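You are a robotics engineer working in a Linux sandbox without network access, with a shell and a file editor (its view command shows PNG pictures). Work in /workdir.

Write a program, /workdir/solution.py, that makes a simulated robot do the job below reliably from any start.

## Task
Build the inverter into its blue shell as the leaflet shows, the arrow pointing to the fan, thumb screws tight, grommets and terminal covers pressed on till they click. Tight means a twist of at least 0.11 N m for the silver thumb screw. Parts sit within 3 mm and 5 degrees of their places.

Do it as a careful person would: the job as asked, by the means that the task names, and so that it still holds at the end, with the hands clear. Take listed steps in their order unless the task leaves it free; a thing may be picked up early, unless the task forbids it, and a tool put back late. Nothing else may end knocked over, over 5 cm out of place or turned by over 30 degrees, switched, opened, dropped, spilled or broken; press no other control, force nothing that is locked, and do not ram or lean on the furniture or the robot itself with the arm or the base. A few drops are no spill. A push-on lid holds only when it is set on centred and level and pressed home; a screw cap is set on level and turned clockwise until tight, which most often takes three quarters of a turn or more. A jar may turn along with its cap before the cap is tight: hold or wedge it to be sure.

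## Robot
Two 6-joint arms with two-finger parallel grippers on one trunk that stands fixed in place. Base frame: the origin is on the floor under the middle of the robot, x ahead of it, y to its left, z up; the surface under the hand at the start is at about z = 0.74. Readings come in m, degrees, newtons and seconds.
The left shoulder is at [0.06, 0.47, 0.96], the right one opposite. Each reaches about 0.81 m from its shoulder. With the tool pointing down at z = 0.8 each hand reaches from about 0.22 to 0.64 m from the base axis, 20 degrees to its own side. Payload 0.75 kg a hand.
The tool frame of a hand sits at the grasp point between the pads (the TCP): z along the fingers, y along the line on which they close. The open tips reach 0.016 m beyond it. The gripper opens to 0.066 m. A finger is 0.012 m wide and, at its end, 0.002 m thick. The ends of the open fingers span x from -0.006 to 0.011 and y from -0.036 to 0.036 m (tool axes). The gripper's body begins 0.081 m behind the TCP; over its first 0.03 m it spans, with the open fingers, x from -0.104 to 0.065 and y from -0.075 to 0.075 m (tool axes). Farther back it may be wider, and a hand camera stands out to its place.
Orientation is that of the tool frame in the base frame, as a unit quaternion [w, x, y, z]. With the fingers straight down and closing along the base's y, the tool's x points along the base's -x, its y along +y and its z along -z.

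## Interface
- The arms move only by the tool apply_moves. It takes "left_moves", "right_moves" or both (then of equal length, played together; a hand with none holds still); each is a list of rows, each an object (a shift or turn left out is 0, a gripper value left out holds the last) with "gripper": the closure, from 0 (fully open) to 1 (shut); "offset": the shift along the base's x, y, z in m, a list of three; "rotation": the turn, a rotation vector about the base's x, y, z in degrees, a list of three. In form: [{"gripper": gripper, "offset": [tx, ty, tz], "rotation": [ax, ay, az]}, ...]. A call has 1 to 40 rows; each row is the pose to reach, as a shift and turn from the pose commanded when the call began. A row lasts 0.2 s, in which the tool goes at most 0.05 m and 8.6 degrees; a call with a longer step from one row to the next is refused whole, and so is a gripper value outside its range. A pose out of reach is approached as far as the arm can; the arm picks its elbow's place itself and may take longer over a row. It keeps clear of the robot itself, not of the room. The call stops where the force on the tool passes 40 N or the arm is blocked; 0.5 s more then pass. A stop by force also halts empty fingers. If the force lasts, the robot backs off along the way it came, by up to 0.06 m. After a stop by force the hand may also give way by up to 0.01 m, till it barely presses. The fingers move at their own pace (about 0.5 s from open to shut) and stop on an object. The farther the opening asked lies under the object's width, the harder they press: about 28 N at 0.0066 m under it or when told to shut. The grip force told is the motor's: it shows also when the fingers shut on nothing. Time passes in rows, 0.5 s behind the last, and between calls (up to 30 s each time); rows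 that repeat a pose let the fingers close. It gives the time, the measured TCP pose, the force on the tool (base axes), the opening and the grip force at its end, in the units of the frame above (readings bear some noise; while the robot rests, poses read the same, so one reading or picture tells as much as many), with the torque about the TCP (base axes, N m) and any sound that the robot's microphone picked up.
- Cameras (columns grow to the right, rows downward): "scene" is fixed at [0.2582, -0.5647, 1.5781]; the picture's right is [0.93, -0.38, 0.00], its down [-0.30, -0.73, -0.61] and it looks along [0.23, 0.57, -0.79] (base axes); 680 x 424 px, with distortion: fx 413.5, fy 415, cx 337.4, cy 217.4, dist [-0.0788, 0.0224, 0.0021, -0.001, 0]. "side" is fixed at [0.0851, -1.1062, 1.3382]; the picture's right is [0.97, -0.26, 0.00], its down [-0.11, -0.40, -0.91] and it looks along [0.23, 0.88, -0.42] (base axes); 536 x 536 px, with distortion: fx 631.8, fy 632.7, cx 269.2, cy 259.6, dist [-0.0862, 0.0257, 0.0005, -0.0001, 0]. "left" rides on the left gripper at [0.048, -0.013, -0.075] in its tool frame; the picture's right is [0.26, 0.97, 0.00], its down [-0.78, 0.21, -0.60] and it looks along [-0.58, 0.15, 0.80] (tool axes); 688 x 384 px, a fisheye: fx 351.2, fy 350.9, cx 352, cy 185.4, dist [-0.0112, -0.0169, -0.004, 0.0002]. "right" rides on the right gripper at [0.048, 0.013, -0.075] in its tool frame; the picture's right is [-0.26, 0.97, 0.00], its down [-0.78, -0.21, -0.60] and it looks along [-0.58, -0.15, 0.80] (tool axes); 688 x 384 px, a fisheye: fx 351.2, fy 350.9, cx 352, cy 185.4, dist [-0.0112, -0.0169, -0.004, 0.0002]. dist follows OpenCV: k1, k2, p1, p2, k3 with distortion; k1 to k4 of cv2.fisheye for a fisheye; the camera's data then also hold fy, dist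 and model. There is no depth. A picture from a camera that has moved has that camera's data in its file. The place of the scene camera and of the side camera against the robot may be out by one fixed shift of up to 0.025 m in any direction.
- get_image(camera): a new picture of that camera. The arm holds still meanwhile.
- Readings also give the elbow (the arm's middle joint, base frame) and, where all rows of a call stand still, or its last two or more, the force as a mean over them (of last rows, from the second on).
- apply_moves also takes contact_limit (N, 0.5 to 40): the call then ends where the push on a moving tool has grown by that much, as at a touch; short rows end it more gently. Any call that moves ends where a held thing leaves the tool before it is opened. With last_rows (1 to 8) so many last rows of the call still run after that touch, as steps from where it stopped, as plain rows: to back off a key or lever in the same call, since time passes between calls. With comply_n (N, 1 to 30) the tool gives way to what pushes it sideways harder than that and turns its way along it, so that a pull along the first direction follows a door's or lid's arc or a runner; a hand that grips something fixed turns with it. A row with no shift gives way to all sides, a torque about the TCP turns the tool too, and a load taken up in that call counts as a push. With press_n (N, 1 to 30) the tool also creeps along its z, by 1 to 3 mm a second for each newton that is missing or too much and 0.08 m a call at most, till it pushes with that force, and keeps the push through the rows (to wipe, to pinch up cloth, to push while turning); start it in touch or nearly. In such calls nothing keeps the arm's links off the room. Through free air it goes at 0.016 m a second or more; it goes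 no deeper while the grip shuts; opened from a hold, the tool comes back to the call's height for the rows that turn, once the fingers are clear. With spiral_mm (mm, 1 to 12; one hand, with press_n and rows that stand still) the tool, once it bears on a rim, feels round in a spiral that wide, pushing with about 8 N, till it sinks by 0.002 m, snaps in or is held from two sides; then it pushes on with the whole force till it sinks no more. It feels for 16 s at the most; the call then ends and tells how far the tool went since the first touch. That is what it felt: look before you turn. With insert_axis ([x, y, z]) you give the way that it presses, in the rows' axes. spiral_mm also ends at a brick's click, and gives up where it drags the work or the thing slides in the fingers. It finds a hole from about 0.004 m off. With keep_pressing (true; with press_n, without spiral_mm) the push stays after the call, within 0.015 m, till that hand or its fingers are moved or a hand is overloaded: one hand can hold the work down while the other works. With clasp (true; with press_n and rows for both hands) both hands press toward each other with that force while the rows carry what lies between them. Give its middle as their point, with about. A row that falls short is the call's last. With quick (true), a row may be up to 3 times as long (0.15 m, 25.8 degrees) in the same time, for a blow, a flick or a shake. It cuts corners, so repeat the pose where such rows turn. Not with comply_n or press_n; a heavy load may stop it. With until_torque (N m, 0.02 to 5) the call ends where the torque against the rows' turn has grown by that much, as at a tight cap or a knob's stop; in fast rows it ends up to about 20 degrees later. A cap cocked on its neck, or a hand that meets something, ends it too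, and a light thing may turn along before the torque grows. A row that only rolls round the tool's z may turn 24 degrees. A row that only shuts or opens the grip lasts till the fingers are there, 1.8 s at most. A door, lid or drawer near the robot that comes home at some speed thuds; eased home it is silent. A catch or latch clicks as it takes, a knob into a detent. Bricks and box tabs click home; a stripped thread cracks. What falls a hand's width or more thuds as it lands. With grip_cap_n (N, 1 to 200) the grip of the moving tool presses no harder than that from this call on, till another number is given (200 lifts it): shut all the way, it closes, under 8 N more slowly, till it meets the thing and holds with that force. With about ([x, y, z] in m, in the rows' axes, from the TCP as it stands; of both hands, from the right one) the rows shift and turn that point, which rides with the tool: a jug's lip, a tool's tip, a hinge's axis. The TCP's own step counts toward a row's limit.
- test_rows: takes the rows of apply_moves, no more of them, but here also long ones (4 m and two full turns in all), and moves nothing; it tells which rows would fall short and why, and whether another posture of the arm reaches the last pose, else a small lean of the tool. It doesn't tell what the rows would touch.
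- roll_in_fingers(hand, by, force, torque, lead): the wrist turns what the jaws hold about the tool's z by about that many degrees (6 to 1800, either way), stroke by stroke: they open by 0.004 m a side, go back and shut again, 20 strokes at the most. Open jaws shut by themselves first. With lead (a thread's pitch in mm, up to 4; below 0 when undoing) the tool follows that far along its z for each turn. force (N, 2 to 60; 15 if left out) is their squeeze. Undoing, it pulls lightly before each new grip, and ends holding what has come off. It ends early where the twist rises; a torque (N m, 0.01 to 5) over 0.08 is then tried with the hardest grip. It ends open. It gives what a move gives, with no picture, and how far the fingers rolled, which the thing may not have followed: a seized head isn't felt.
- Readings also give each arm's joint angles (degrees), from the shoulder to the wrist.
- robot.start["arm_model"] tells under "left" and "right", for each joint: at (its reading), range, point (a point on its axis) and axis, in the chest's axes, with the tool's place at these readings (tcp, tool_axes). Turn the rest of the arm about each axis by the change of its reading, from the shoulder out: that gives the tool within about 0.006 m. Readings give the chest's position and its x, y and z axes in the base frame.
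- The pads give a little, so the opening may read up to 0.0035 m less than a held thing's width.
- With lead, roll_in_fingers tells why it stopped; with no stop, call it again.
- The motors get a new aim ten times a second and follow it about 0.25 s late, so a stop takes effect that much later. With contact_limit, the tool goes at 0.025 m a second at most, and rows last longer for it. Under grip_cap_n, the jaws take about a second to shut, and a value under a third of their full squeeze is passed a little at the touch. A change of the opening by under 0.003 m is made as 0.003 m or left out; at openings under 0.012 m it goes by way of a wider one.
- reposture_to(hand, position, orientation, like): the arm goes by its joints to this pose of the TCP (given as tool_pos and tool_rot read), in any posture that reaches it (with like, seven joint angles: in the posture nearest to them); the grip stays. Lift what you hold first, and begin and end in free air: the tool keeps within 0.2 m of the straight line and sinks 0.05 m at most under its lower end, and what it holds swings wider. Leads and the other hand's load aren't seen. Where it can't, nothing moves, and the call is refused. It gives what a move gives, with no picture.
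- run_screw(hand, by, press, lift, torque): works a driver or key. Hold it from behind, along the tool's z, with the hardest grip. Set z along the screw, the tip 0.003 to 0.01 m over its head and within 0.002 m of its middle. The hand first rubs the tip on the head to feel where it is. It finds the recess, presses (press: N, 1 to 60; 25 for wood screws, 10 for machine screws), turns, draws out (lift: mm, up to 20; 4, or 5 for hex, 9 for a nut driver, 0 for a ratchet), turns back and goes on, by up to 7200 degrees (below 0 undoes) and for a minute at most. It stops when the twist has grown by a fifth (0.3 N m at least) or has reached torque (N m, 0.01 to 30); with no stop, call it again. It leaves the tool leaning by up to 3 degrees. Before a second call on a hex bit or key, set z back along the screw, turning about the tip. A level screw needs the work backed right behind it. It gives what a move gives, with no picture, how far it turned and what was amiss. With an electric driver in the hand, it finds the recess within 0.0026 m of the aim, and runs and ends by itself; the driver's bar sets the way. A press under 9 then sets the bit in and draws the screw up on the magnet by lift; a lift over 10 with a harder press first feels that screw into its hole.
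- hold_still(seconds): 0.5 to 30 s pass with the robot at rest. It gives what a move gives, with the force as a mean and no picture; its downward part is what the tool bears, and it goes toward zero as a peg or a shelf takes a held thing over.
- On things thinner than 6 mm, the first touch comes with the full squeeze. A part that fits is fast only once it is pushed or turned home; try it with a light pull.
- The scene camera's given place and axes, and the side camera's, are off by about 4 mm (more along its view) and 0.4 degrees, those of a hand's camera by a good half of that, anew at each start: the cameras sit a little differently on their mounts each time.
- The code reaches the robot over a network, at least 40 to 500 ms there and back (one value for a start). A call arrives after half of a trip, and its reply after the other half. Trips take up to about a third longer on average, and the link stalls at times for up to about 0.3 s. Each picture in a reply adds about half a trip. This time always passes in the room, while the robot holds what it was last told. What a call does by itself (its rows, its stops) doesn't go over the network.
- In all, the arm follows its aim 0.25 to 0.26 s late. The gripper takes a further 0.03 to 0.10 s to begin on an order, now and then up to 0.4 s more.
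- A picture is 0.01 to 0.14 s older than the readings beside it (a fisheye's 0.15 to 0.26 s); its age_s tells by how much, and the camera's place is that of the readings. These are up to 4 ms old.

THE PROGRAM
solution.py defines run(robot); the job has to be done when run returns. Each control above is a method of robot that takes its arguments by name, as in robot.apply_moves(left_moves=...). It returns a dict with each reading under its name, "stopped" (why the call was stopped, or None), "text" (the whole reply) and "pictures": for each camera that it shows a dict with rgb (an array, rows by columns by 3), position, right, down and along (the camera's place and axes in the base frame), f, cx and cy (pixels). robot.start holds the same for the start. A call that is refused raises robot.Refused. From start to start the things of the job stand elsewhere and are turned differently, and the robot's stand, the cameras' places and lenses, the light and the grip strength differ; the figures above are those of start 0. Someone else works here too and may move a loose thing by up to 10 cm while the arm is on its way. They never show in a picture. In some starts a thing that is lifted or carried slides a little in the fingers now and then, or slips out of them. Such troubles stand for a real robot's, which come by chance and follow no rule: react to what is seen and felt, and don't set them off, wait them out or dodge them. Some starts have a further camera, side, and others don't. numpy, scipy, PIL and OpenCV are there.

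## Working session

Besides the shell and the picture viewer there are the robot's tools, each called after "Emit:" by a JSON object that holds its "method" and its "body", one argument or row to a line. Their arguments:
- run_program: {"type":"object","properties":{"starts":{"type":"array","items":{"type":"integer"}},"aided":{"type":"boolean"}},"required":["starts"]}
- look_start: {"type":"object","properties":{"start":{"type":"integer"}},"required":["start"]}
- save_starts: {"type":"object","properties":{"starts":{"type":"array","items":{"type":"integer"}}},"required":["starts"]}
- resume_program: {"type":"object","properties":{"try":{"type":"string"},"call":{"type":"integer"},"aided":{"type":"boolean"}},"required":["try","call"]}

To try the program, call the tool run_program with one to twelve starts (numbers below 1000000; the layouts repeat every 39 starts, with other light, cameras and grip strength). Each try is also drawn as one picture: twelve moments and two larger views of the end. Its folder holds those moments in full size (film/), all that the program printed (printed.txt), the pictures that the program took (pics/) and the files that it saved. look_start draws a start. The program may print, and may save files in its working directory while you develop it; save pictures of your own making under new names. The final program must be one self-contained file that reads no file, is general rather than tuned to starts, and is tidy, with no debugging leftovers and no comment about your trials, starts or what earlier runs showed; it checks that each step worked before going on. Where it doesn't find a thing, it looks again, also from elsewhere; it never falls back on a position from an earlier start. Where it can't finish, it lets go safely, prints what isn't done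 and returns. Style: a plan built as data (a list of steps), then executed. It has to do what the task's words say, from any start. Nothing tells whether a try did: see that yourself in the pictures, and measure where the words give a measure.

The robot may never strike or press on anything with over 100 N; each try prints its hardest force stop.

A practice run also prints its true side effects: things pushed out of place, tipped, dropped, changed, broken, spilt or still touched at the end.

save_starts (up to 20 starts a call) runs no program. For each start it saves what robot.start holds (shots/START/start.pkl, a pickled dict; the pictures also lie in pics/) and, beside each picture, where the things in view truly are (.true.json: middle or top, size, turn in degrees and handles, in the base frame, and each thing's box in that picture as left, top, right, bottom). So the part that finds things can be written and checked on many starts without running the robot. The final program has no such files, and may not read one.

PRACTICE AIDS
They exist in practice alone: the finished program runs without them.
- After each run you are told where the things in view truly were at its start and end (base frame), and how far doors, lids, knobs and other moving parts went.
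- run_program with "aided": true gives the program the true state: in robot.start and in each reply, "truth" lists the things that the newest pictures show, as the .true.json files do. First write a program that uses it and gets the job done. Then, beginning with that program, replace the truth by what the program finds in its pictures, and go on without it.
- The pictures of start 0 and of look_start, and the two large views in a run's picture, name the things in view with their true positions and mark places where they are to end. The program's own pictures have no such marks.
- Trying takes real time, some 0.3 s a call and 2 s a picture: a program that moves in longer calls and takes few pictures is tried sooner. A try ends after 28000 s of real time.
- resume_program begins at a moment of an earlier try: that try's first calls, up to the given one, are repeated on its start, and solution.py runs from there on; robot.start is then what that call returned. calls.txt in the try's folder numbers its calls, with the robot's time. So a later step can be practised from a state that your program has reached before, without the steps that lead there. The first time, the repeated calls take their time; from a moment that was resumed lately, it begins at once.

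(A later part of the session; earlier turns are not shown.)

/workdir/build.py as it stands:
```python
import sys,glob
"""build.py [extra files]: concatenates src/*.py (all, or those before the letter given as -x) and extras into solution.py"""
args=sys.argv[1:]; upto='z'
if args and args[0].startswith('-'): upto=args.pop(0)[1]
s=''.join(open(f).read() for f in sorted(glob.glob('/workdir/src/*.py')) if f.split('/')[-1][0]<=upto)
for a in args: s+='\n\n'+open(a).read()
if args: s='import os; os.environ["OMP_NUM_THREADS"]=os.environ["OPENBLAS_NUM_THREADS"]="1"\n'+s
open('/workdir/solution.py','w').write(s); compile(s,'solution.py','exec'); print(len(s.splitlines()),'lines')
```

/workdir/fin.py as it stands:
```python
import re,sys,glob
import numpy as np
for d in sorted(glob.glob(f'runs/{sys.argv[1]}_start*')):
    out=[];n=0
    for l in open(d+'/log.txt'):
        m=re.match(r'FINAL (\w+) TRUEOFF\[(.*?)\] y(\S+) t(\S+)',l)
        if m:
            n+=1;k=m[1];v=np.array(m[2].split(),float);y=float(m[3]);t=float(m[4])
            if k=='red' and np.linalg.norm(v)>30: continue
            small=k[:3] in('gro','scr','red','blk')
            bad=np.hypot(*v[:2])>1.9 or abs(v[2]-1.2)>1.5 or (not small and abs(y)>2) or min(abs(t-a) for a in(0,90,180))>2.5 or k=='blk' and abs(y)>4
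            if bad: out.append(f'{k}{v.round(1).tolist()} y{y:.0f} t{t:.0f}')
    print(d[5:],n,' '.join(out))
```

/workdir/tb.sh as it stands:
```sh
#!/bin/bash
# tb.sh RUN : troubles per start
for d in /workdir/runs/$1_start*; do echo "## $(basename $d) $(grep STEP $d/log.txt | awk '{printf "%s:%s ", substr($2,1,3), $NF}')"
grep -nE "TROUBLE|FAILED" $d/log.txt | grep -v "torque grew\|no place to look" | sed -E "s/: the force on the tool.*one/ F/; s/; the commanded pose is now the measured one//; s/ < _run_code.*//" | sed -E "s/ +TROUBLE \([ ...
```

Emit:
{"method": "run_program", "body": {
  "starts": [172,174,175,176,178,180,184,186,188,189,191,194],
  "aided": true
}}

```text
start 172: the program ran to its end; ended at 3811 s after 1923 calls; force stops 0; side effects: none; picture: runs/053_start172/film.png
truly, at the start (base frame, m): blue lower shell middle [0.41, -0.03, 0.769], turned -90.0 degrees; pale green insulating liner middle [0.425, 0.245, 0.758], turned -90.0 degrees; tested circuit board middle [0.275, 0.313, 0.764], turned -38.0 degrees; pink thermal pad middle [0.5, 0.247, 0.753], turned -90.0 degrees; blue finned upper shell middle [0.274, -0.387, 0.761], turned -72.0 degrees; black fan end middle [0.47, -0.249, 0.771], turned 180.0 degrees; black outlet end middle [0.47, -0.32, 0.77], turned 0.0 degrees; black rubber grommet middle [0.529, -0.078, 0.749], turned 137.0 degrees; silver thumb screw middle [0.51, -0.157, 0.747], turned -133.0 degrees; black rubber grommet middle [0.525, 0.09, 0.749], turned 57.0 degrees; silver thumb screw middle [0.568, -0.032, 0.747], turned -25.0 degrees; black rubber grommet middle [0.287, 0.136, 0.749], turned 109.0 degrees; silver thumb screw middle [0.349, -0.196, 0.747], turned 41.0 degrees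; black rubber grommet middle [0.198, -0.155, 0.749], turned 80.0 degrees; silver thumb screw middle [0.299, 0.188, 0.747], turned -32.0 degrees; black terminal cover middle [0.384, -0.238, 0.749], turned 132.0 degrees
truly, at the end (base frame, m): blue lower shell middle [0.395, -0.033, 0.769], turned 107.0 degrees; pale green insulating liner middle [0.393, -0.033, 0.747], turned -74.0 degrees; tested circuit board middle [0.397, -0.033, 0.773], turned -163.0 degrees; pink thermal pad middle [0.375, -0.06, 0.801], turned -71.0 degrees; blue finned upper shell middle [0.395, -0.033, 0.794], turned -73.0 degrees; black fan end middle [0.429, -0.145, 0.771], turned 17.0 degrees; black outlet end middle [0.365, 0.069, 0.77], turned -163.0 degrees; black rubber grommet middle [0.317, 0.017, 0.75], turned -56.0 degrees; silver thumb screw middle [0.51, -0.157, 0.747], turned -133.0 degrees; black rubber grommet middle [0.434, 0.052, 0.75], turned -58.0 degrees; silver thumb screw middle [0.305, 0.151, 0.747], turned 4.0 degrees; black rubber grommet middle [0.474, -0.082, 0.751], turned -145.0 degrees; silver thumb screw middle [0.571, -0.164, 0.747], turned -88.0 degrees; black rubber grommet middle [0.357, -0.117, 0.749], turned 94.0 degrees; silver thumb screw middle [0.331, 0.053, 0.803], turned -115.0 degrees; black terminal cover middle [0.406, -0.165, 0.786], turned -162.0 degrees
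FAILED thumb screw enough

start 174: the program ran to its end; ended at 3125 s after 1352 calls; force stops 0; side effects: none; picture: runs/053_start174/film.png
truly, at the start (base frame, m): blue lower shell middle [0.49, 0.008, 0.769], turned -98.0 degrees; pale green insulating liner middle [0.425, 0.245, 0.758], turned -90.0 degrees; tested circuit board middle [0.257, 0.232, 0.764], turned 9.0 degrees; pink thermal pad middle [0.508, 0.246, 0.758], turned -86.0 degrees; blue finned upper shell middle [0.326, -0.417, 0.761], turned 79.0 degrees; black fan end middle [0.47, -0.248, 0.771], turned -180.0 degrees; black outlet end middle [0.47, -0.32, 0.77], turned 0.0 degrees; black rubber grommet middle [0.307, -0.017, 0.749], turned -72.0 degrees; silver thumb screw middle [0.344, -0.216, 0.747], turned -54.0 degrees; black rubber grommet middle [0.335, -0.167, 0.749], turned 46.0 degrees; silver thumb screw middle [0.219, -0.284, 0.747], turned -154.0 degrees; black rubber grommet middle [0.343, 0.197, 0.749], turned -62.0 degrees; silver thumb screw middle [0.254, -0.233, 0.747], turned -65.0 degrees; black rubber grommet middle [0.332, 0.034, 0.749], turned -12.0 degrees; silver thumb screw middle [0.402, -0.384, 0.747], turned 36.0 degrees; black terminal cover middle [0.567, -0.199, 0.749], turned -163.0 degrees
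truly, at the end (base frame, m): blue lower shell middle [0.388, -0.07, 0.769], turned 108.0 degrees; pale green insulating liner middle [0.388, -0.07, 0.745], turned 108.0 degrees; tested circuit board middle [0.387, -0.07, 0.771], turned -162.0 degrees; pink thermal pad middle [0.365, -0.1, 0.797], turned -72.0 degrees; blue finned upper shell middle [0.387, -0.071, 0.791], turned 108.0 degrees; black fan end middle [0.425, -0.182, 0.771], turned 18.0 degrees; black outlet end middle [0.354, 0.03, 0.77], turned -162.0 degrees; black rubber grommet middle [0.424, 0.015, 0.75], turned 3.0 degrees; silver thumb screw middle [0.455, -0.155, 0.803], turned -25.0 degrees; black rubber grommet middle [0.308, -0.023, 0.75], turned -40.0 degrees; silver thumb screw middle [0.321, 0.014, 0.803], turned -98.0 degrees; black rubber grommet middle [0.352, -0.156, 0.75], turned -146.0 degrees; silver thumb screw middle [0.392, 0.037, 0.803], turned 133.0 degrees; black rubber grommet middle [0.467, -0.118, 0.75], turned -88.0 degrees; silver thumb screw middle [0.384, -0.178, 0.803], turned 124.0 degrees; black terminal cover middle [0.403, -0.202, 0.786], turned 19.0 degrees

start 175: the program ran to its end; ended at 2976 s after 1471 calls; force stops 0; side effects: none; picture: runs/053_start175/film.png
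truly, at the start (base frame, m): blue lower shell middle [0.4, 0.122, 0.769], turned 87.0 degrees; pale green insulating liner middle [0.425, 0.395, 0.758], turned -90.0 degrees; tested circuit board middle [0.26, 0.408, 0.764], turned 3.0 degrees; pink thermal pad middle [0.495, 0.398, 0.751], turned -86.0 degrees; blue finned upper shell middle [0.24, -0.248, 0.761], turned 88.0 degrees; black fan end middle [0.47, -0.099, 0.771], turned 180.0 degrees; black outlet end middle [0.47, -0.17, 0.77], turned 0.0 degrees; black rubber grommet middle [0.215, -0.082, 0.749], turned -18.0 degrees; silver thumb screw middle [0.594, 0.294, 0.747], turned 104.0 degrees; black rubber grommet middle [0.55, 0.188, 0.749], turned -64.0 degrees; silver thumb screw middle [0.255, -0.098, 0.747], turned -140.0 degrees; black rubber grommet middle [0.538, 0.098, 0.749], turned 66.0 degrees; silver thumb screw middle [0.331, -0.061, 0.747], turned 9.0 degrees; black rubber grommet middle [0.359, 0.29, 0.749], turned -107.0 degrees; silver thumb screw middle [0.291, 0.025, 0.747], turned -123.0 degrees; black terminal cover middle [0.417, -0.284, 0.749], turned -12.0 degrees
truly, at the end (base frame, m): blue lower shell middle [0.412, 0.138, 0.769], turned 63.0 degrees; pale green insulating liner middle [0.415, 0.136, 0.747], turned 62.0 degrees; tested circuit board middle [0.41, 0.138, 0.773], turned 153.0 degrees; pink thermal pad middle [0.374, 0.133, 0.797], turned -118.0 degrees; blue finned upper shell middle [0.24, -0.248, 0.761], turned 88.0 degrees; black fan end middle [0.358, 0.034, 0.771], turned -27.0 degrees; black outlet end middle [0.46, 0.232, 0.77], turned 153.0 degrees; black rubber grommet middle [0.434, 0.048, 0.75], turned -104.0 degrees; silver thumb screw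 middle [0.594, 0.294, 0.747], turned 104.0 degrees; black rubber grommet middle [0.498, 0.172, 0.75], turned 171.0 degrees; silver thumb screw middle [0.34, -0.055, 0.747], turned 60.0 degrees; black rubber grommet middle [0.326, 0.104, 0.75], turned -78.0 degrees; silver thumb screw middle [0.237, -0.05, 0.747], turned 91.0 degrees; black rubber grommet middle [0.39, 0.228, 0.75], turned -45.0 degrees; silver thumb screw middle [0.291, 0.025, 0.747], turned -123.0 degrees; black terminal cover middle [0.417, -0.284, 0.749], turned -12.0 degrees
FAILED upper shell enough
FAILED thumb screw enough
FAILED red cover enough
FAILED black cover enough

start 176: the program ran to its end; ended at 3428 s after 1480 calls; force stops 1, the hardest at 40 N; side effects: none; picture: runs/053_start176/film.png
truly, at the start (base frame, m): blue lower shell middle [0.41, -0.03, 0.769], turned -90.0 degrees; pale green insulating liner middle [0.425, 0.245, 0.758], turned -90.0 degrees; tested circuit board middle [0.301, 0.22, 0.764], turned -176.0 degrees; pink thermal pad middle [0.507, 0.242, 0.758], turned -92.0 degrees; blue finned upper shell middle [0.317, -0.399, 0.761], turned -94.0 degrees; black fan end middle [0.47, -0.249, 0.771], turned 180.0 degrees; black outlet end middle [0.47, -0.32, 0.77], turned 0.0 degrees; black rubber grommet middle [0.422, -0.185, 0.749], turned -157.0 degrees; silver thumb screw middle [0.349, 0.372, 0.747], turned 5.0 degrees; black rubber grommet middle [0.55, 0.084, 0.749], turned 27.0 degrees; silver thumb screw middle [0.538, -0.023, 0.747], turned -86.0 degrees; black rubber grommet middle [0.224, 0.041, 0.749], turned 45.0 degrees; silver thumb screw middle [0.276, 0.108, 0.747], turned 165.0 degrees; black rubber grommet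 middle [0.306, -0.013, 0.749], turned 133.0 degrees; silver thumb screw middle [0.378, 0.118, 0.747], turned -101.0 degrees; black terminal cover middle [0.343, -0.232, 0.749], turned -167.0 degrees
truly, at the end (base frame, m): blue lower shell middle [0.412, -0.011, 0.769], turned 106.0 degrees; pale green insulating liner middle [0.412, -0.01, 0.745], turned -74.0 degrees; tested circuit board middle [0.412, -0.012, 0.771], turned -163.0 degrees; pink thermal pad middle [0.39, -0.042, 0.797], turned 105.0 degrees; blue finned upper shell middle [0.411, -0.012, 0.791], turned 107.0 degrees; black fan end middle [0.445, -0.123, 0.771], turned 16.0 degrees; black outlet end middle [0.381, 0.09, 0.77], turned -164.0 degrees; black rubber grommet middle [0.45, 0.073, 0.75], turned -53.0 degrees; silver thumb screw middle [0.404, -0.119, 0.803], turned 128.0 degrees; black rubber grommet middle [0.373, -0.095, 0.75], turned -106.0 degrees; silver thumb screw middle [0.476, -0.097, 0.803], turned 48.0 degrees; black rubber grommet middle [0.333, 0.039, 0.75], turned 61.0 degrees; silver thumb screw middle [0.347, 0.075, 0.803], turned 88.0 degrees; black rubber grommet middle [0.49, -0.061, 0.749], turned -118.0 degrees; silver thumb screw middle [0.419, 0.096, 0.803], turned 42.0 degrees; black terminal cover middle [0.422, -0.143, 0.786], turned -165.0 degrees

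start 178: the program ran to its end; ended at 3316 s after 1678 calls; force stops 1, the hardest at 40 N; side effects: none; picture: runs/053_start178/film.png
truly, at the start (base frame, m): blue lower shell middle [0.485, 0.052, 0.769], turned -133.0 degrees; pale green insulating liner middle [0.475, 0.295, 0.758], turned -90.0 degrees; tested circuit board middle [0.354, 0.369, 0.764], turned -1.0 degrees; pink thermal pad middle [0.539, 0.291, 0.745], turned -94.0 degrees; blue finned upper shell middle [0.312, -0.266, 0.761], turned 83.0 degrees; black fan end middle [0.52, -0.199, 0.771], turned 180.0 degrees; black outlet end middle [0.52, -0.27, 0.77], turned 0.0 degrees; black rubber grommet middle [0.266, -0.097, 0.749], turned -88.0 degrees; silver thumb screw middle [0.244, -0.004, 0.747], turned -9.0 degrees; black rubber grommet middle [0.353, 0.213, 0.749], turned -99.0 degrees; silver thumb screw middle [0.516, -0.127, 0.747], turned 85.0 degrees; black rubber grommet middle [0.28, 0.174, 0.749], turned 106.0 degrees; silver thumb screw middle [0.418, -0.235, 0.747], turned 41.0 degrees; black rubber grommet middle [0.268, 0.13, 0.749], turned 125.0 degrees; silver thumb screw middle [0.453, -0.311, 0.747], turned 95.0 degrees; black terminal cover middle [0.585, -0.411, 0.749], turned 153.0 degrees
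truly, at the end (base frame, m): blue lower shell middle [0.413, -0.012, 0.769], turned 102.0 degrees; pale green insulating liner middle [0.414, -0.012, 0.745], turned -78.0 degrees; tested circuit board middle [0.413, -0.012, 0.771], turned -168.0 degrees; pink thermal pad middle [0.389, -0.039, 0.797], turned 102.0 degrees; blue finned upper shell middle [0.413, -0.013, 0.791], turned -78.0 degrees; black fan end middle [0.438, -0.126, 0.771], turned 12.0 degrees; black outlet end middle [0.391, 0.092, 0.77], turned -168.0 degrees; black rubber grommet middle [0.28, -0.055, 0.748], turned -20.0 degrees; silver thumb screw middle [0.429, 0.095, 0.803], turned 134.0 degrees; black rubber grommet middle [0.458, 0.069, 0.749], turned 179.0 degrees; silver thumb screw middle [0.356, 0.079, 0.803], turned 20.0 degrees; black rubber grommet middle [0.487, -0.068, 0.75], turned 27.0 degrees; silver thumb screw middle [0.471, -0.103, 0.803], turned -144.0 degrees; black rubber grommet middle [0.368, -0.093, 0.75], turned 49.0 degrees; silver thumb screw middle [0.398, -0.118, 0.803], turned -125.0 degrees; black terminal cover middle [0.414, -0.144, 0.786], turned 11.0 degrees
FAILED grommet enough

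start 180: the program ran to its end; ended at 3073 s after 1444 calls; force stops 0; side effects: none; picture: runs/053_start180/film.png
truly, at the start (base frame, m): blue lower shell middle [0.43, 0.047, 0.769], turned -95.0 degrees; pale green insulating liner middle [0.425, 0.345, 0.758], turned -90.0 degrees; tested circuit board middle [0.286, 0.373, 0.764], turned -87.0 degrees; pink thermal pad middle [0.485, 0.345, 0.745], turned -92.0 degrees; blue finned upper shell middle [0.324, -0.28, 0.761], turned 99.0 degrees; black fan end middle [0.47, -0.148, 0.771], turned -180.0 degrees; black outlet end middle [0.47, -0.22, 0.77], turned 0.0 degrees; black rubber grommet middle [0.315, 0.113, 0.749], turned 63.0 degrees; silver thumb screw middle [0.315, -0.013, 0.747], turned -39.0 degrees; black rubber grommet middle [0.55, 0.022, 0.749], turned -72.0 degrees; silver thumb screw middle [0.356, 0.209, 0.747], turned -168.0 degrees; black rubber grommet middle [0.28, 0.248, 0.749], turned 143.0 degrees; silver thumb screw middle [0.371, -0.115, 0.747], turned 148.0 degrees; black rubber grommet middle [0.209, 0.092, 0.749], turned 6.0 degrees; silver thumb screw middle [0.302, 0.285, 0.747], turned 155.0 degrees; black terminal cover middle [0.508, -0.314, 0.749], turned -49.0 degrees
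truly, at the end (base frame, m): blue lower shell middle [0.346, 0.053, 0.769], turned 89.0 degrees; pale green insulating liner middle [0.346, 0.053, 0.745], turned -91.0 degrees; tested circuit board middle [0.346, 0.053, 0.771], turned 179.0 degrees; pink thermal pad middle [0.317, 0.032, 0.797], turned 89.0 degrees; blue finned upper shell middle [0.346, 0.053, 0.791], turned -91.0 degrees; black fan end middle [0.344, -0.064, 0.771], turned -1.0 degrees; black outlet end middle [0.347, 0.159, 0.77], turned 179.0 degrees; black rubber grommet middle [0.284, -0.016, 0.751], turned 151.0 degrees; silver thumb screw middle [0.382, -0.048, 0.803], turned -19.0 degrees; black rubber grommet middle [0.285, 0.124, 0.75], turned -25.0 degrees; silver thumb screw middle [0.384, 0.154, 0.803], turned 49.0 degrees; black rubber grommet middle [0.406, -0.017, 0.75], turned 44.0 degrees; silver thumb screw middle [0.307, -0.047, 0.803], turned -59.0 degrees; black rubber grommet middle [0.407, 0.123, 0.75], turned 165.0 degrees; silver thumb screw middle [0.309, 0.155, 0.803], turned 120.0 degrees; black terminal cover middle [0.317, -0.076, 0.786], turned 168.0 degrees

start 184: the program ran to its end; ended at 4601 s after 2247 calls; force stops 0; side effects: none; picture: runs/053_start184/film.png
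truly, at the start (base frame, m): blue lower shell middle [0.415, 0.039, 0.769], turned -97.0 degrees; pale green insulating liner middle [0.425, 0.345, 0.758], turned -90.0 degrees; tested circuit board middle [0.295, 0.365, 0.764], turned -156.0 degrees; pink thermal pad middle [0.514, 0.348, 0.758], turned -86.0 degrees; blue finned upper shell middle [0.325, -0.274, 0.761], turned 85.0 degrees; black fan end middle [0.47, -0.149, 0.771], turned 180.0 degrees; black outlet end middle [0.47, -0.22, 0.77], turned 0.0 degrees; black rubber grommet middle [0.504, 0.201, 0.749], turned 79.0 degrees; silver thumb screw middle [0.547, 0.16, 0.747], turned -50.0 degrees; black rubber grommet middle [0.562, 0.025, 0.749], turned -112.0 degrees; silver thumb screw middle [0.222, -0.009, 0.747], turned 92.0 degrees; black rubber grommet middle [0.507, 0.25, 0.749], turned -149.0 degrees; silver thumb screw middle [0.579, 0.11, 0.747], turned -163.0 degrees; black rubber grommet middle [0.377, -0.112, 0.749], turned 12.0 degrees; silver thumb screw middle [0.282, -0.123, 0.747], turned 102.0 degrees; black terminal cover middle [0.557, -0.265, 0.749], turned -114.0 degrees
truly, at the end (base frame, m): blue lower shell middle [0.396, 0.079, 0.769], turned 102.0 degrees; pale green insulating liner middle [0.397, 0.079, 0.745], turned -78.0 degrees; tested circuit board middle [0.396, 0.079, 0.771], turned -168.0 degrees; pink thermal pad middle [0.372, 0.051, 0.797], turned -78.0 degrees; blue finned upper shell middle [0.396, 0.08, 0.791], turned -79.0 degrees; black fan end middle [0.483, -0.168, 0.764], turned -167.0 degrees; black outlet end middle [0.375, 0.183, 0.77], turned -168.0 degrees; black rubber grommet middle [0.47, 0.023, 0.75], turned -5.0 degrees; silver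 thumb screw middle [0.412, 0.186, 0.803], turned 11.0 degrees; black rubber grommet middle [0.322, 0.136, 0.75], turned -63.0 degrees; silver thumb screw middle [0.453, -0.012, 0.803], turned 101.0 degrees; black rubber grommet middle [0.35, -0.002, 0.75], turned 131.0 degrees; silver thumb screw middle [0.339, 0.171, 0.803], turned -141.0 degrees; black rubber grommet middle [0.442, 0.16, 0.75], turned 98.0 degrees; silver thumb screw middle [0.38, -0.027, 0.803], turned -171.0 degrees; black terminal cover middle [0.623, -0.321, 0.749], turned -114.0 degrees
FAILED fan end enough
self.side + "_moves": rows}, **options))
              ~~~~~~~~~~~~~~~~~~~~~~^^^^^^^^^^^^^^^^^^^^^^^^^^^^^^^^^^^^^^^^^^^
  File "solution.py", line 3215, in call
    if CALLS['t']>LIMIT: raise SystemError('time limit')
                         ^^^^^^^^^^^^^^^^^^^^^^^^^^^^^^^
SystemError: time limit

start 186: the program ran to its end; ended at 2960 s after 1588 calls; force stops 0; side effects: none; picture: runs/053_start186/film.png
truly, at the start (base frame, m): blue lower shell middle [0.452, -0.087, 0.769], turned 91.0 degrees; pale green insulating liner middle [0.475, 0.195, 0.758], turned -90.0 degrees; tested circuit board middle [0.331, 0.156, 0.764], turned 66.0 degrees; pink thermal pad middle [0.56, 0.195, 0.758], turned -90.0 degrees; blue finned upper shell middle [0.341, -0.415, 0.761], turned -74.0 degrees; black fan end middle [0.52, -0.299, 0.771], turned 180.0 degrees; black outlet end middle [0.52, -0.37, 0.77], turned 0.0 degrees; black rubber grommet middle [0.675, 0.091, 0.749], turned 155.0 degrees; silver thumb screw middle [0.563, 0.041, 0.747], turned 147.0 degrees; black rubber grommet middle [0.627, -0.097, 0.749], turned 101.0 degrees; silver thumb screw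 middle [0.278, -0.034, 0.747], turned 120.0 degrees; black rubber grommet middle [0.376, -0.256, 0.749], turned 21.0 degrees; silver thumb screw middle [0.46, 0.079, 0.747], turned 65.0 degrees; black rubber grommet middle [0.277, -0.24, 0.749], turned -5.0 degrees; silver thumb screw middle [0.558, -0.45, 0.747], turned -99.0 degrees; black terminal cover middle [0.263, -0.165, 0.749], turned -128.0 degrees
truly, at the end (base frame, m): blue lower shell middle [0.421, -0.061, 0.769], turned 108.0 degrees; pale green insulating liner middle [0.422, -0.061, 0.745], turned 108.0 degrees; tested circuit board middle [0.422, -0.061, 0.771], turned -162.0 degrees; pink thermal pad middle [0.399, -0.09, 0.797], turned -72.0 degrees; blue finned upper shell middle [0.422, -0.061, 0.791], turned 108.0 degrees; black fan end middle [0.458, -0.172, 0.771], turned 18.0 degrees; black outlet end middle [0.389, 0.039, 0.77], turned -162.0 degrees; black rubber grommet middle [0.341, -0.014, 0.75], turned 29.0 degrees; silver thumb screw middle [0.354, 0.023, 0.803], turned 52.0 degrees; black rubber grommet middle [0.654, -0.044, 0.748], turned -30.0 degrees; silver thumb screw middle [0.488, -0.146, 0.803], turned -100.0 degrees; black rubber grommet middle [0.501, -0.109, 0.75], turned 126.0 degrees; silver thumb screw middle [0.425, 0.046, 0.803], turned -173.0 degrees; black rubber grommet middle [0.385, -0.147, 0.75], turned 93.0 degrees; silver thumb screw middle [0.417, -0.169, 0.803], turned -69.0 degrees; black terminal cover middle [0.437, -0.193, 0.786], turned 19.0 degrees
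FAILED grommet enough

start 188: the program ran to its end; ended at 3178 s after 1657 calls; force stops 0; side effects: none; picture: runs/053_start188/film.png
truly, at the start (base frame, m): blue lower shell middle [0.456, -0.016, 0.769], turned -82.0 degrees; pale green insulating liner middle [0.475, 0.245, 0.758], turned -90.0 degrees; tested circuit board middle [0.331, 0.294, 0.764], turned -13.0 degrees; pink thermal pad middle [0.56, 0.245, 0.758], turned -90.0 degrees; blue finned upper shell middle [0.394, -0.364, 0.761], turned 97.0 degrees; black fan end middle [0.52, -0.249, 0.771], turned 180.0 degrees; black outlet end middle [0.52, -0.32, 0.77], turned 0.0 degrees; black rubber grommet middle [0.573, 0.122, 0.749], turned -107.0 degrees; silver thumb screw middle [0.505, -0.186, 0.747], turned -33.0 degrees; black rubber grommet middle [0.263, -0.168, 0.749], turned -89.0 degrees; silver thumb screw middle [0.267, -0.34, 0.747], turned -72.0 degrees; black rubber grommet middle [0.396, -0.171, 0.749], turned -117.0 degrees; silver thumb screw middle [0.304, -0.23, 0.747], turned 125.0 degrees; black rubber grommet middle [0.606, -0.113, 0.749], turned 0.0 degrees; silver thumb screw middle [0.594, -0.03, 0.747], turned 113.0 degrees; black terminal cover middle [0.759, -0.281, 0.749], turned -93.0 degrees
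truly, at the end (base frame, m): blue lower shell middle [0.419, -0.003, 0.769], turned 104.0 degrees; pale green insulating liner middle [0.42, -0.004, 0.745], turned 103.0 degrees; tested circuit board middle [0.419, -0.004, 0.771], turned -167.0 degrees; pink thermal pad middle [0.397, -0.031, 0.797], turned -76.0 degrees; blue finned upper shell middle [0.419, -0.003, 0.791], turned 104.0 degrees; black fan end middle [0.447, -0.117, 0.771], turned 14.0 degrees; black outlet end middle [0.395, 0.1, 0.77], turned -166.0 degrees; black rubber grommet middle [0.495, -0.057, 0.75], turned 116.0 degrees; silver thumb screw middle [0.432, 0.104, 0.803], turned -176.0 degrees; black rubber grommet middle [0.462, 0.079, 0.75], turned 164.0 degrees; silver thumb screw middle [0.359, 0.086, 0.803], turned 179.0 degrees; black rubber grommet middle [0.343, 0.051, 0.75], turned -30.0 degrees; silver thumb screw middle [0.479, -0.092, 0.803], turned 170.0 degrees; black rubber grommet middle [0.376, -0.085, 0.75], turned -109.0 degrees; silver thumb screw middle [0.406, -0.11, 0.803], turned -50.0 degrees; black terminal cover middle [0.423, -0.135, 0.786], turned -170.0 degrees

start 189: the program ran to its end; ended at 2728 s after 1428 calls; force stops 0; side effects: none; picture: runs/053_start189/film.png
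truly, at the start (base frame, m): blue lower shell middle [0.458, 0.066, 0.769], turned 176.0 degrees; pale green insulating liner middle [0.425, 0.345, 0.758], turned -90.0 degrees; tested circuit board middle [0.274, 0.311, 0.764], turned -163.0 degrees; pink thermal pad middle [0.499, 0.343, 0.752], turned -89.0 degrees; blue finned upper shell middle [0.307, -0.214, 0.761], turned 61.0 degrees; black fan end middle [0.47, -0.149, 0.771], turned 180.0 degrees; black outlet end middle [0.47, -0.22, 0.77], turned 0.0 degrees; black rubber grommet middle [0.411, 0.456, 0.749], turned 172.0 degrees; silver thumb screw middle [0.306, 0.057, 0.747], turned 114.0 degrees; black rubber grommet middle [0.41, -0.063, 0.749], turned 55.0 degrees; silver thumb screw middle [0.34, 0.176, 0.747], turned -6.0 degrees; black rubber grommet middle [0.304, 0.112, 0.749], turned 97.0 degrees; silver thumb screw middle [0.463, -0.045, 0.747], turned 110.0 degrees; black rubber grommet middle [0.572, 0.252, 0.749], turned -99.0 degrees; silver thumb screw middle [0.485, -0.355, 0.747], turned -111.0 degrees; black terminal cover middle [0.635, -0.314, 0.749], turned 13.0 degrees
truly, at the end (base frame, m): blue lower shell middle [0.435, 0.077, 0.769], turned 105.0 degrees; pale green insulating liner middle [0.434, 0.077, 0.745], turned -76.0 degrees; tested circuit board middle [0.435, 0.077, 0.771], turned -165.0 degrees; pink thermal pad middle [0.413, 0.049, 0.797], turned -75.0 degrees; blue finned upper shell middle [0.434, 0.077, 0.791], turned -76.0 degrees; black fan end middle [0.464, -0.037, 0.771], turned 15.0 degrees; black outlet end middle [0.408, 0.179, 0.77], turned -165.0 degrees; black rubber grommet middle [0.393, -0.006, 0.75], turned -90.0 degrees; silver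 thumb screw middle [0.445, 0.184, 0.803], turned 10.0 degrees; black rubber grommet middle [0.511, 0.024, 0.75], turned 148.0 degrees; silver thumb screw middle [0.373, 0.165, 0.803], turned 122.0 degrees; black rubber grommet middle [0.476, 0.16, 0.75], turned 26.0 degrees; silver thumb screw middle [0.496, -0.012, 0.803], turned 8.0 degrees; black rubber grommet middle [0.358, 0.129, 0.75], turned -177.0 degrees; silver thumb screw middle [0.424, -0.031, 0.803], turned 13.0 degrees; black terminal cover middle [0.441, -0.056, 0.786], turned -165.0 degrees
FAILED thermal pad enough

start 191: the program ran to its end; ended at 3420 s after 1550 calls; force stops 0; side effects: none; picture: runs/053_start191/film.png
truly, at the start (base frame, m): blue lower shell middle [0.46, 0.02, 0.769], turned -90.0 degrees; pale green insulating liner middle [0.475, 0.295, 0.758], turned -90.0 degrees; tested circuit board middle [0.32, 0.357, 0.764], turned -8.0 degrees; pink thermal pad middle [0.545, 0.294, 0.751], turned -86.0 degrees; blue finned upper shell middle [0.375, -0.33, 0.761], turned -104.0 degrees; black fan end middle [0.52, -0.198, 0.771], turned -180.0 degrees; black outlet end middle [0.52, -0.27, 0.77], turned 0.0 degrees; black rubber grommet middle [0.292, -0.144, 0.749], turned -36.0 degrees; silver thumb screw middle [0.588, 0.04, 0.747], turned -92.0 degrees; black rubber grommet middle [0.586, -0.105, 0.749], turned 99.0 degrees; silver thumb screw middle [0.354, 0.089, 0.747], turned 115.0 degrees; black rubber grommet middle [0.356, -0.008, 0.749], turned 98.0 degrees; silver thumb screw middle [0.356, -0.164, 0.747], turned 179.0 degrees; black rubber grommet middle [0.441, 0.173, 0.749], turned 62.0 degrees; silver thumb screw middle [0.575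, -0.02, 0.747], turned 163.0 degrees; black terminal cover middle [0.265, -0.191, 0.749], turned 122.0 degrees
truly, at the end (base frame, m): blue lower shell middle [0.408, -0.032, 0.769], turned 98.0 degrees; pale green insulating liner middle [0.408, -0.033, 0.745], turned 98.0 degrees; tested circuit board middle [0.407, -0.033, 0.771], turned -172.0 degrees; pink thermal pad middle [0.383, -0.058, 0.797], turned 99.0 degrees; blue finned upper shell middle [0.408, -0.033, 0.791], turned 98.0 degrees; black fan end middle [0.425, -0.148, 0.771], turned 8.0 degrees; black outlet end middle [0.393, 0.072, 0.77], turned -172.0 degrees; black rubber grommet middle [0.458, 0.046, 0.75], turned 52.0 degrees; silver thumb screw middle [0.356, 0.062, 0.803], turned 23.0 degrees; black rubber grommet middle [0.337, 0.028, 0.75], turned 110.0 degrees; silver thumb screw middle [0.459, -0.127, 0.803], turned -62.0 degrees; black rubber grommet middle [0.357, -0.11, 0.75], turned -74.0 degrees; silver thumb screw middle [0.431, 0.073, 0.803], turned -50.0 degrees; black rubber grommet middle [0.478, -0.093, 0.75], turned -22.0 degrees; silver thumb screw middle [0.385, -0.138, 0.803], turned -90.0 degrees; black terminal cover middle [0.4, -0.165, 0.785], turned -170.0 degrees

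start 194: the program ran to its end; ended at 3382 s after 1745 calls; force stops 0; side effects: none; picture: runs/053_start194/film.png
truly, at the start (base frame, m): blue lower shell middle [0.469, 0.002, 0.769], turned -89.0 degrees; pale green insulating liner middle [0.475, 0.295, 0.758], turned -90.0 degrees; tested circuit board middle [0.362, 0.369, 0.764], turned -11.0 degrees; pink thermal pad middle [0.541, 0.297, 0.745], turned -95.0 degrees; blue finned upper shell middle [0.372, -0.315, 0.761], turned 91.0 degrees; black fan end middle [0.52, -0.199, 0.771], turned 180.0 degrees; black outlet end middle [0.52, -0.27, 0.77], turned 0.0 degrees; black rubber grommet middle [0.574, 0.105, 0.749], turned 168.0 degrees; silver thumb screw middle [0.369, -0.159, 0.747], turned 98.0 degrees; black rubber grommet middle [0.277, -0.102, 0.749], turned 10.0 degrees; silver thumb screw middle [0.617, 0.146, 0.747], turned -99.0 degrees; black rubber grommet middle [0.358, -0.021, 0.749], turned 133.0 degrees; silver thumb screw middle [0.609, -0.128, 0.747], turned -73.0 degrees; black rubber grommet middle [0.331, -0.161, 0.749], turned -18.0 degrees; silver thumb screw middle [0.332, 0.196, 0.747], turned 60.0 degrees; black terminal cover middle [0.282, -0.214, 0.749], turned 71.0 degrees
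truly, at the end (base frame, m): blue lower shell middle [0.412, 0.015, 0.769], turned 93.0 degrees; pale green insulating liner middle [0.412, 0.014, 0.745], turned 93.0 degrees; tested circuit board middle [0.412, 0.014, 0.771], turned -177.0 degrees; pink thermal pad middle [0.382, -0.008, 0.797], turned -88.0 degrees; blue finned upper shell middle [0.412, 0.015, 0.791], turned -87.0 degrees; black fan end middle [0.418, -0.102, 0.771], turned 3.0 degrees; black outlet end middle [0.406, 0.12, 0.77], turned -177.0 degrees; black rubber grommet middle [0.355, -0.058, 0.75], turned -11.0 degrees; silver thumb screw middle [0.455, -0.084, 0.803], turned -56.0 degrees; black rubber grommet middle [0.47, 0.088, 0.75], turned -132.0 degrees; silver thumb screw middle [0.444, 0.118, 0.803], turned 17.0 degrees; black rubber grommet middle [0.477, -0.052, 0.75], turned -29.0 degrees; silver thumb screw middle [0.37, 0.114, 0.803], turned 127.0 degrees; black rubber grommet middle [0.348, 0.082, 0.75], turned 21.0 degrees; silver thumb screw middle [0.38, -0.088, 0.803], turned 122.0 degrees; black terminal cover middle [0.392, -0.116, 0.786], turned -178.0 degrees
```

```bash
cd /workdir && export PYTHONPATH=$PYTHONPATH:. && ./tb.sh 053; python fin.py 053
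```

```text
## 053_start172 gro:862 lin:919 cir:1484 the:1668 fan:1730 out:1798 upp:1898 thu:3546 red:3708 bla:3801 
417: circuit board does not go in @work_in<insert<set_in< +501
868: fingers did not shut on the thumb screw @take_head<tighten<
872: thumb screw is not in its hole @tighten<
989: thumb screw does not get tight @tighten< +1066 +1143
1151: fingers did not shut on the thumb screw @take_head<tighten<
1152:FAILED thumb screw enough
## 053_start174 gro:852 lin:913 cir:985 the:1115 fan:1186 out:1249 the:1355 upp:1526 thu:2898 red:3010 bla:3113 
388: thermal pad does not sit right @check_fit<review<
396: fingers did not shut on the thermal pad as they should @close_in<pick<fetch<
480: thumb screw is not where it was @sight<close_in<pick<fetch<
## 053_start175 gro:747 lin:802 cir:1434 the:1710 fan:1766 out:1872 upp:2120 thu:2591 red:2753 bla:2976 
406: circuit board does not go in @work_in<insert<set_in<
468: a place is out of the left arm's reach @reach<rub<rub<sink<work_in<insert<set_in<
556: fingers did not shut on the thermal pad as they should @close_in<pick<shift_part<fetch<
564: thermal pad lies otherwise than it seemed @close_in<pick<shift_part<fetch<
574: fingers did not shut on the thermal pad as they should @close_in<pick<shift_part<fetch<
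582: thermal pad lies otherwise than it seemed @close_in<pick<shift_part<fetch<
692: no way to bring the upper shell @fetch< +712 +733 +754 +775 +795
796:FAILED upper shell enough
810: thumb screw meets nothing where it should @touch_down<stand_screw< +842 +874 +906 +938 +970
971:FAILED thumb screw enough
997: fingers did not shut on the lower shell as they should @close_in<slide<stand_case< +1007 +1017 +1027 +1037 +1047
1048:FAILED red cover enough
1080: fingers did not shut on the lower shell as they should @close_in<slide<stand_case< +1090 +1100 +1110 +1120 +1130
1131:FAILED black cover enough
## 053_start176 gro:1081 lin:1136 cir:1209 the:1355 fan:1416 out:1482 upp:1570 thu:3210 red:3315 bla:3417 
235: left hand was stopped in row 3 (left hand) F @spy<push<press<poke<press_home<
308: grommet does not go in @push_on<
426: thermal pad does not sit right @check_fit<
685: a place is out of the left arm's reach @reach<line<draw_back<bears_twist<tighten<
686: a place is out of the left arm's reach @reach<line<draw_back<tighten<
875: thumb screw is nowhere to be seen @put_down<shift_part<set_aside<<genexpr><fetch<
## 053_start178 gro:1193 lin:1531 cir:1585 the:1753 fan:1815 out:1897 upp:1979 thu:3119 red:3214 bla:3307 
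191: left hand was stopped in row 7 (left hand) F @spy<push<press<poke<press_home<
277: no way to bring the grommet @fetch< +309 +341 +430 +462 +494
495:FAILED grommet enough
1061: thumb screw lies otherwise than it seemed @close_in<pick<shift_part<set_aside<<genexpr><fetch<
## 053_start180 gro:842 lin:892 cir:952 the:1000 fan:1062 out:1167 upp:1322 thu:2848 red:2963 bla:3063 
617: thumb screw is not where it was @sight<close_in<pick<shift_part<fetch<
796: fingers did not shut on the thumb screw @take_head<tighten<
800: thumb screw is not in its hole @tighten<
821: thumb screw lies otherwise than it seemed @close_in<pick<shift_part<set_aside<<genexpr><fetch<
## 053_start184 gro:988 lin:1055 cir:1192 the:1348 fan:2337 out:2614 upp:2937 thu:4495 
383: case is not where it was @approach<insert<set_in<
400: thumb screw lies otherwise than it seemed @close_in<pick<shift_part<set_aside<stand_case<
477: thermal pad does not sit right @check_fit<
514: right hand was stopped in row 5 (right hand): the held thing left the tool @go<travel<approach<inser
639: fan end is nowhere to be seen @find_lost< +764 +881 +998 +1115
1116:FAILED fan end enough
1542: left hand was kept back by the robot's own limits @go<travel<look_at<inspect<find<seek +1544
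1908: no way to bring the thumb screw @fetch<
## 053_start186 gro:1289 lin:1370 cir:1447 the:1529 fan:1616 out:1664 upp:1778 thu:2792 red:2868 bla:2951 
248: no way to bring the grommet @fetch< +326
350: right hand was stopped in row 5 (right hand): the held thing left the tool @go<travel<approach<inser
363: no way to bring the grommet @fetch< +522 +554
555:FAILED grommet enough
## 053_start188 gro:784 lin:833 cir:922 the:1284 fan:1342 out:1397 upp:1528 thu:2927 red:3008 bla:3168 
449: thermal pad does not go in @work_in<insert<set_in<
599: fingers did not shut on the thumb screw as they should @close_in<pick<fetch<
711: fingers did not shut on the thumb screw @take_head<tighten<
1064: right hand has no free way @route<go<travel<approach<push_on<
1067: right hand has no free way @route<go<travel<approach<insert<put_down<put_back<clear_away
## 053_start189 gro:739 lin:793 cir:840 the:1093 fan:1141 out:1241 the:1301 upp:1436 thu:2556 red:2635 bla:2718 
392: fingers did not shut on the thermal pad as they should @close_in<pick<shift_part<fetch<
400: thermal pad lies otherwise than it seemed @close_in<pick<fetch<
410: fingers did not shut on the thermal pad as they should @close_in<pick<fetch< +420 +430
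438: thermal pad lies otherwise than it seemed @close_in<pick<fetch<
439:FAILED thermal pad enough
774: fingers did not shut on the thumb screw as they should @close_in<pick<shift_part<set_aside<stand_cas
## 053_start191 gro:981 lin:1044 cir:1201 the:1450 fan:1530 out:1595 the:1648 upp:1820 thu:3166 red:3293 bla:3408 
533: thermal pad does not sit right @check_fit<review<
## 053_start194 gro:1314 lin:1363 cir:1544 the:1634 fan:1707 out:1807 upp:1919 thu:3185 red:3287 bla:3373 
282: grommet does not go in @work_in<push_on<
053_start172 14 up[0.0, 0.0, 3.6] y0 t2 liner[0.6, 1.9, 2.5] y-1 t3 board[-0.6, -1.9, 2.3] y0 t3 pad[2.0, -2.8, 5.8] y2 t2 gro0[0.0, -0.2, 2.8] y18 t0 scr1[-51.2, -36.2, -54.5] y30 t90
053_start174 16 
053_start175 9 liner[-0.4, -3.6, 2.5] y-1 t3 board[-0.9, 1.8, 2.3] y0 t3 pad[0.3, 1.8, 1.8] y-1 t3
053_start176 16 out[-0.2, 2.0, 0.1] y0 t88
053_start178 15 
053_start180 16 blk[1.4, -0.4, 1.6] y-11 t88 gro1[-0.1, -0.2, 2.8] y-28 t0
053_start184 0 
053_start186 15 
053_start188 16 blk[1.9, 1.0, 1.6] y-4 t88
053_start189 16 
053_start191 16 
053_start194 16 
```

```bash
cd /workdir && ls -ld --time-style=full-iso runs/053_start172 runs/053_start194 | cut -c30-; python build.py && grep -c "open(\|pickle\|truth" solution.py
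```

```text
8 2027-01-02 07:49:45.764612342 +0000 runs/053_start172
8 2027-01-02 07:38:29.220579999 +0000 runs/053_start194
3184 lines
0
```

Emit:
{"method": "run_program", "body": {
  "starts": [5000]
}}

```text
start 5000: the program ran to its end; ended at 2295 s after 1080 calls; force stops 1, the hardest at 40 N; side effects: none; picture: runs/054_start5000/film.png
truly, at the start (base frame, m): blue lower shell middle [0.46, 0.02, 0.769], turned -90.0 degrees; pale green insulating liner middle [0.475, 0.295, 0.758], turned -90.0 degrees; tested circuit board middle [0.36, 0.331, 0.764], turned -172.0 degrees; pink thermal pad middle [0.56, 0.295, 0.758], turned -90.0 degrees; blue finned upper shell middle [0.325, -0.26, 0.761], turned -113.0 degrees; black fan end middle [0.52, -0.199, 0.771], turned 180.0 degrees; black outlet end middle [0.52, -0.27, 0.77], turned 0.0 degrees; black rubber grommet middle [0.272, -0.01, 0.749], turned -24.0 degrees; silver thumb screw middle [0.352, -0.08, 0.747], turned -71.0 degrees; black rubber grommet middle [0.454, 0.173, 0.749], turned 124.0 degrees; silver thumb screw middle [0.56, -0.021, 0.747], turned 27.0 degrees; black rubber grommet middle [0.243, 0.244, 0.749], turned 69.0 degrees; silver thumb screw middle [0.448, -0.35, 0.747], turned 26.0 degrees; black rubber grommet middle [0.345, 0.176, 0.749], turned -70.0 degrees; silver thumb screw middle [0.257, 0.167, 0.747], turned -178.0 degrees; black terminal cover middle [0.526, -0.131, 0.749], turned -79.0 degrees
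truly, at the end (base frame, m): blue lower shell middle [0.461, 0.051, 0.778], turned 29.0 degrees; pale green insulating liner middle [0.48, 0.297, 0.758], turned -83.0 degrees; tested circuit board middle [0.375, 0.217, 0.764], turned -160.0 degrees; pink thermal pad middle [0.56, 0.295, 0.758], turned -90.0 degrees; blue finned upper shell middle [0.325, -0.26, 0.761], turned -113.0 degrees; black fan end middle [0.52, -0.199, 0.771], turned 180.0 degrees; black outlet end middle [0.52, -0.27, 0.77], turned 0.0 degrees; black rubber grommet middle [0.552, 0.033, 0.76], turned -16.0 degrees; silver thumb screw middle [0.269, -0.051, 0.747], turned -91.0 degrees; black rubber grommet middle [0.43, -0.034, 0.752], turned -27.0 degrees; silver thumb screw middle [0.589, 0.398, 0.747], turned 54.0 degrees; black rubber grommet middle [0.37, 0.072, 0.758], turned 141.0 degrees; silver thumb screw middle [0.448, -0.35, 0.747], turned 26.0 degrees; black rubber grommet middle [0.507, 0.12, 0.747], turned -126.0 degrees; silver thumb screw middle [0.257, 0.167, 0.747], turned -178.0 degrees; black terminal cover middle [0.274, -0.153, 0.749], turned 27.0 degrees
Trying again to press the grommets into the flanges: the lower shell does not go in.
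Trying again to press the grommets into the flanges: the left hand was kept back by the robot's own limits.
Trying again to press the grommets into the flanges: the lower shell does not go in.
Trying again to press the grommets into the flanges: the grommet is not where it was.
Trying again to press the grommets into the flanges: there is no way to bring the grommet.
Trying again to press the grommets into the flanges: there is no way to bring the grommet.
Trying again to press the grommets into the flanges: the left hand was stopped in row 8 (left hand): the held thing left the tool; the commanded pose is now the measured one.
Trying again to press the grommets into the flanges: there is no way to bring the grommet.
Trying again to press the grommets into the flanges: the grommet is nowhere to be seen.
Trying again to press the grommets into the flanges: something is in the way of the lower shell.
Trying again to press the grommets into the flanges: the lower shell is not where it was.
Trying again to press the grommets into the flanges: the fingers did not shut on the lower shell as they should.
Trying again to press the grommets into the flanges: the lower shell is not where it was.
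Trying again to press the grommets into the flanges: something is in the way of the lower shell.
Trying again to press the grommets into the flanges: something is in the way of the lower shell.
Trying again to press the grommets into the flanges: the lower shell is not where it was.
Giving up: the lower shell is not where it was.
Not done: press the grommets into the flanges
Not done: lay the liner in the lower shell
Not done: set the circuit board on the liner
Not done: lay the thermal pad on the heat sink
Not done: slide the fan end in at the arrow's head
Not done: slide the outlet end in
Not done: put the upper shell on
Not done: screw the thumb screws tight
Not done: press the red cover on
Not done: press the black cover on
```

View /workdir/runs/054_start5000/film.png

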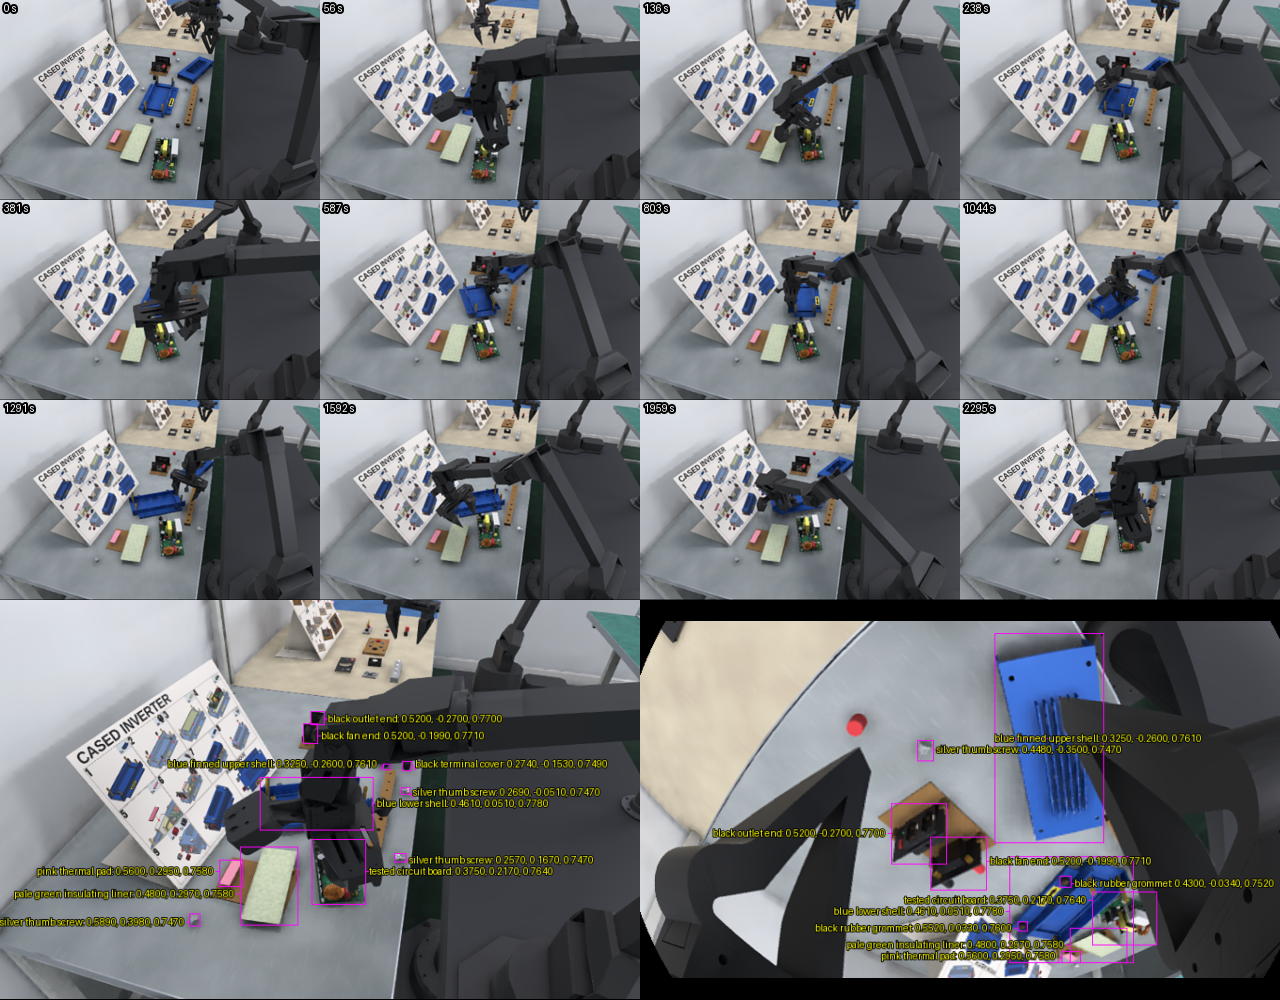

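```bash
cd /workdir; ls runs/054_start5000 runs/054_start5000/film; ls runs/054_start5000/pics | wc -l; ls runs/054_start5000/pics | head -8; head -5 runs/054_start5000/calls.txt | cut -c1-200; cat see.py
```

```text
runs/054_start5000:
calls.txt
film
film.png
pics
printed.txt
solution.py

runs/054_start5000/film:
00_0s.png
01_56s.png
02_136s.png
03_238s.png
04_381s.png
05_587s.png
06_803s.png
07_1044s.png
08_1291s.png
09_1592s.png
10_1959s.png
11_2295s.png
658
000_left.json
000_left.png
000_right.json
000_right.png
000_scene.json
000_scene.png
000_side.json
000_side.png
1 2.0 s reposture_to
2 3.6 s reposture_to
3 6.2 s apply_moves
4 6.4 s get_image
5 9.5 s apply_moves
"""see.py RUN n n n ... [z=scale] [c=x0,y0,x1,y1] [b] -> v/see.png"""
from dev import *
a=sys.argv[2:]; opt=dict(x.split('=') for x in a if '=' in x); z=float(opt.get('z',1)); ims=[]; run=sys.argv[1]
for x in a:
    if ':' in x: run,x=x.split(':')
    if not x.isdigit(): continue
    v=ob(run,int(x)); im=drawn(v,z,'b' in a)
    if 'c' in opt: x0,y0,x1,y1=[int(float(c)*z) for c in opt['c'].split(',')]; im=np.ascontiguousarray(im[y0:y1,x0:x1])
    cv2.putText(im,f'{v.n} {v.note[:24]}',(4,14),0,.45,(255,255,255),1); ims.append(im)
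k=max(1,min(len(ims),1500//ims[0].shape[1])); ims+=[ims[0]*0]*(-len(ims)%k); cv2.imwrite('v/see.png',np.vstack([np.hstack(ims[i:i+k]) for i in range(0,len(ims),k)]))
```

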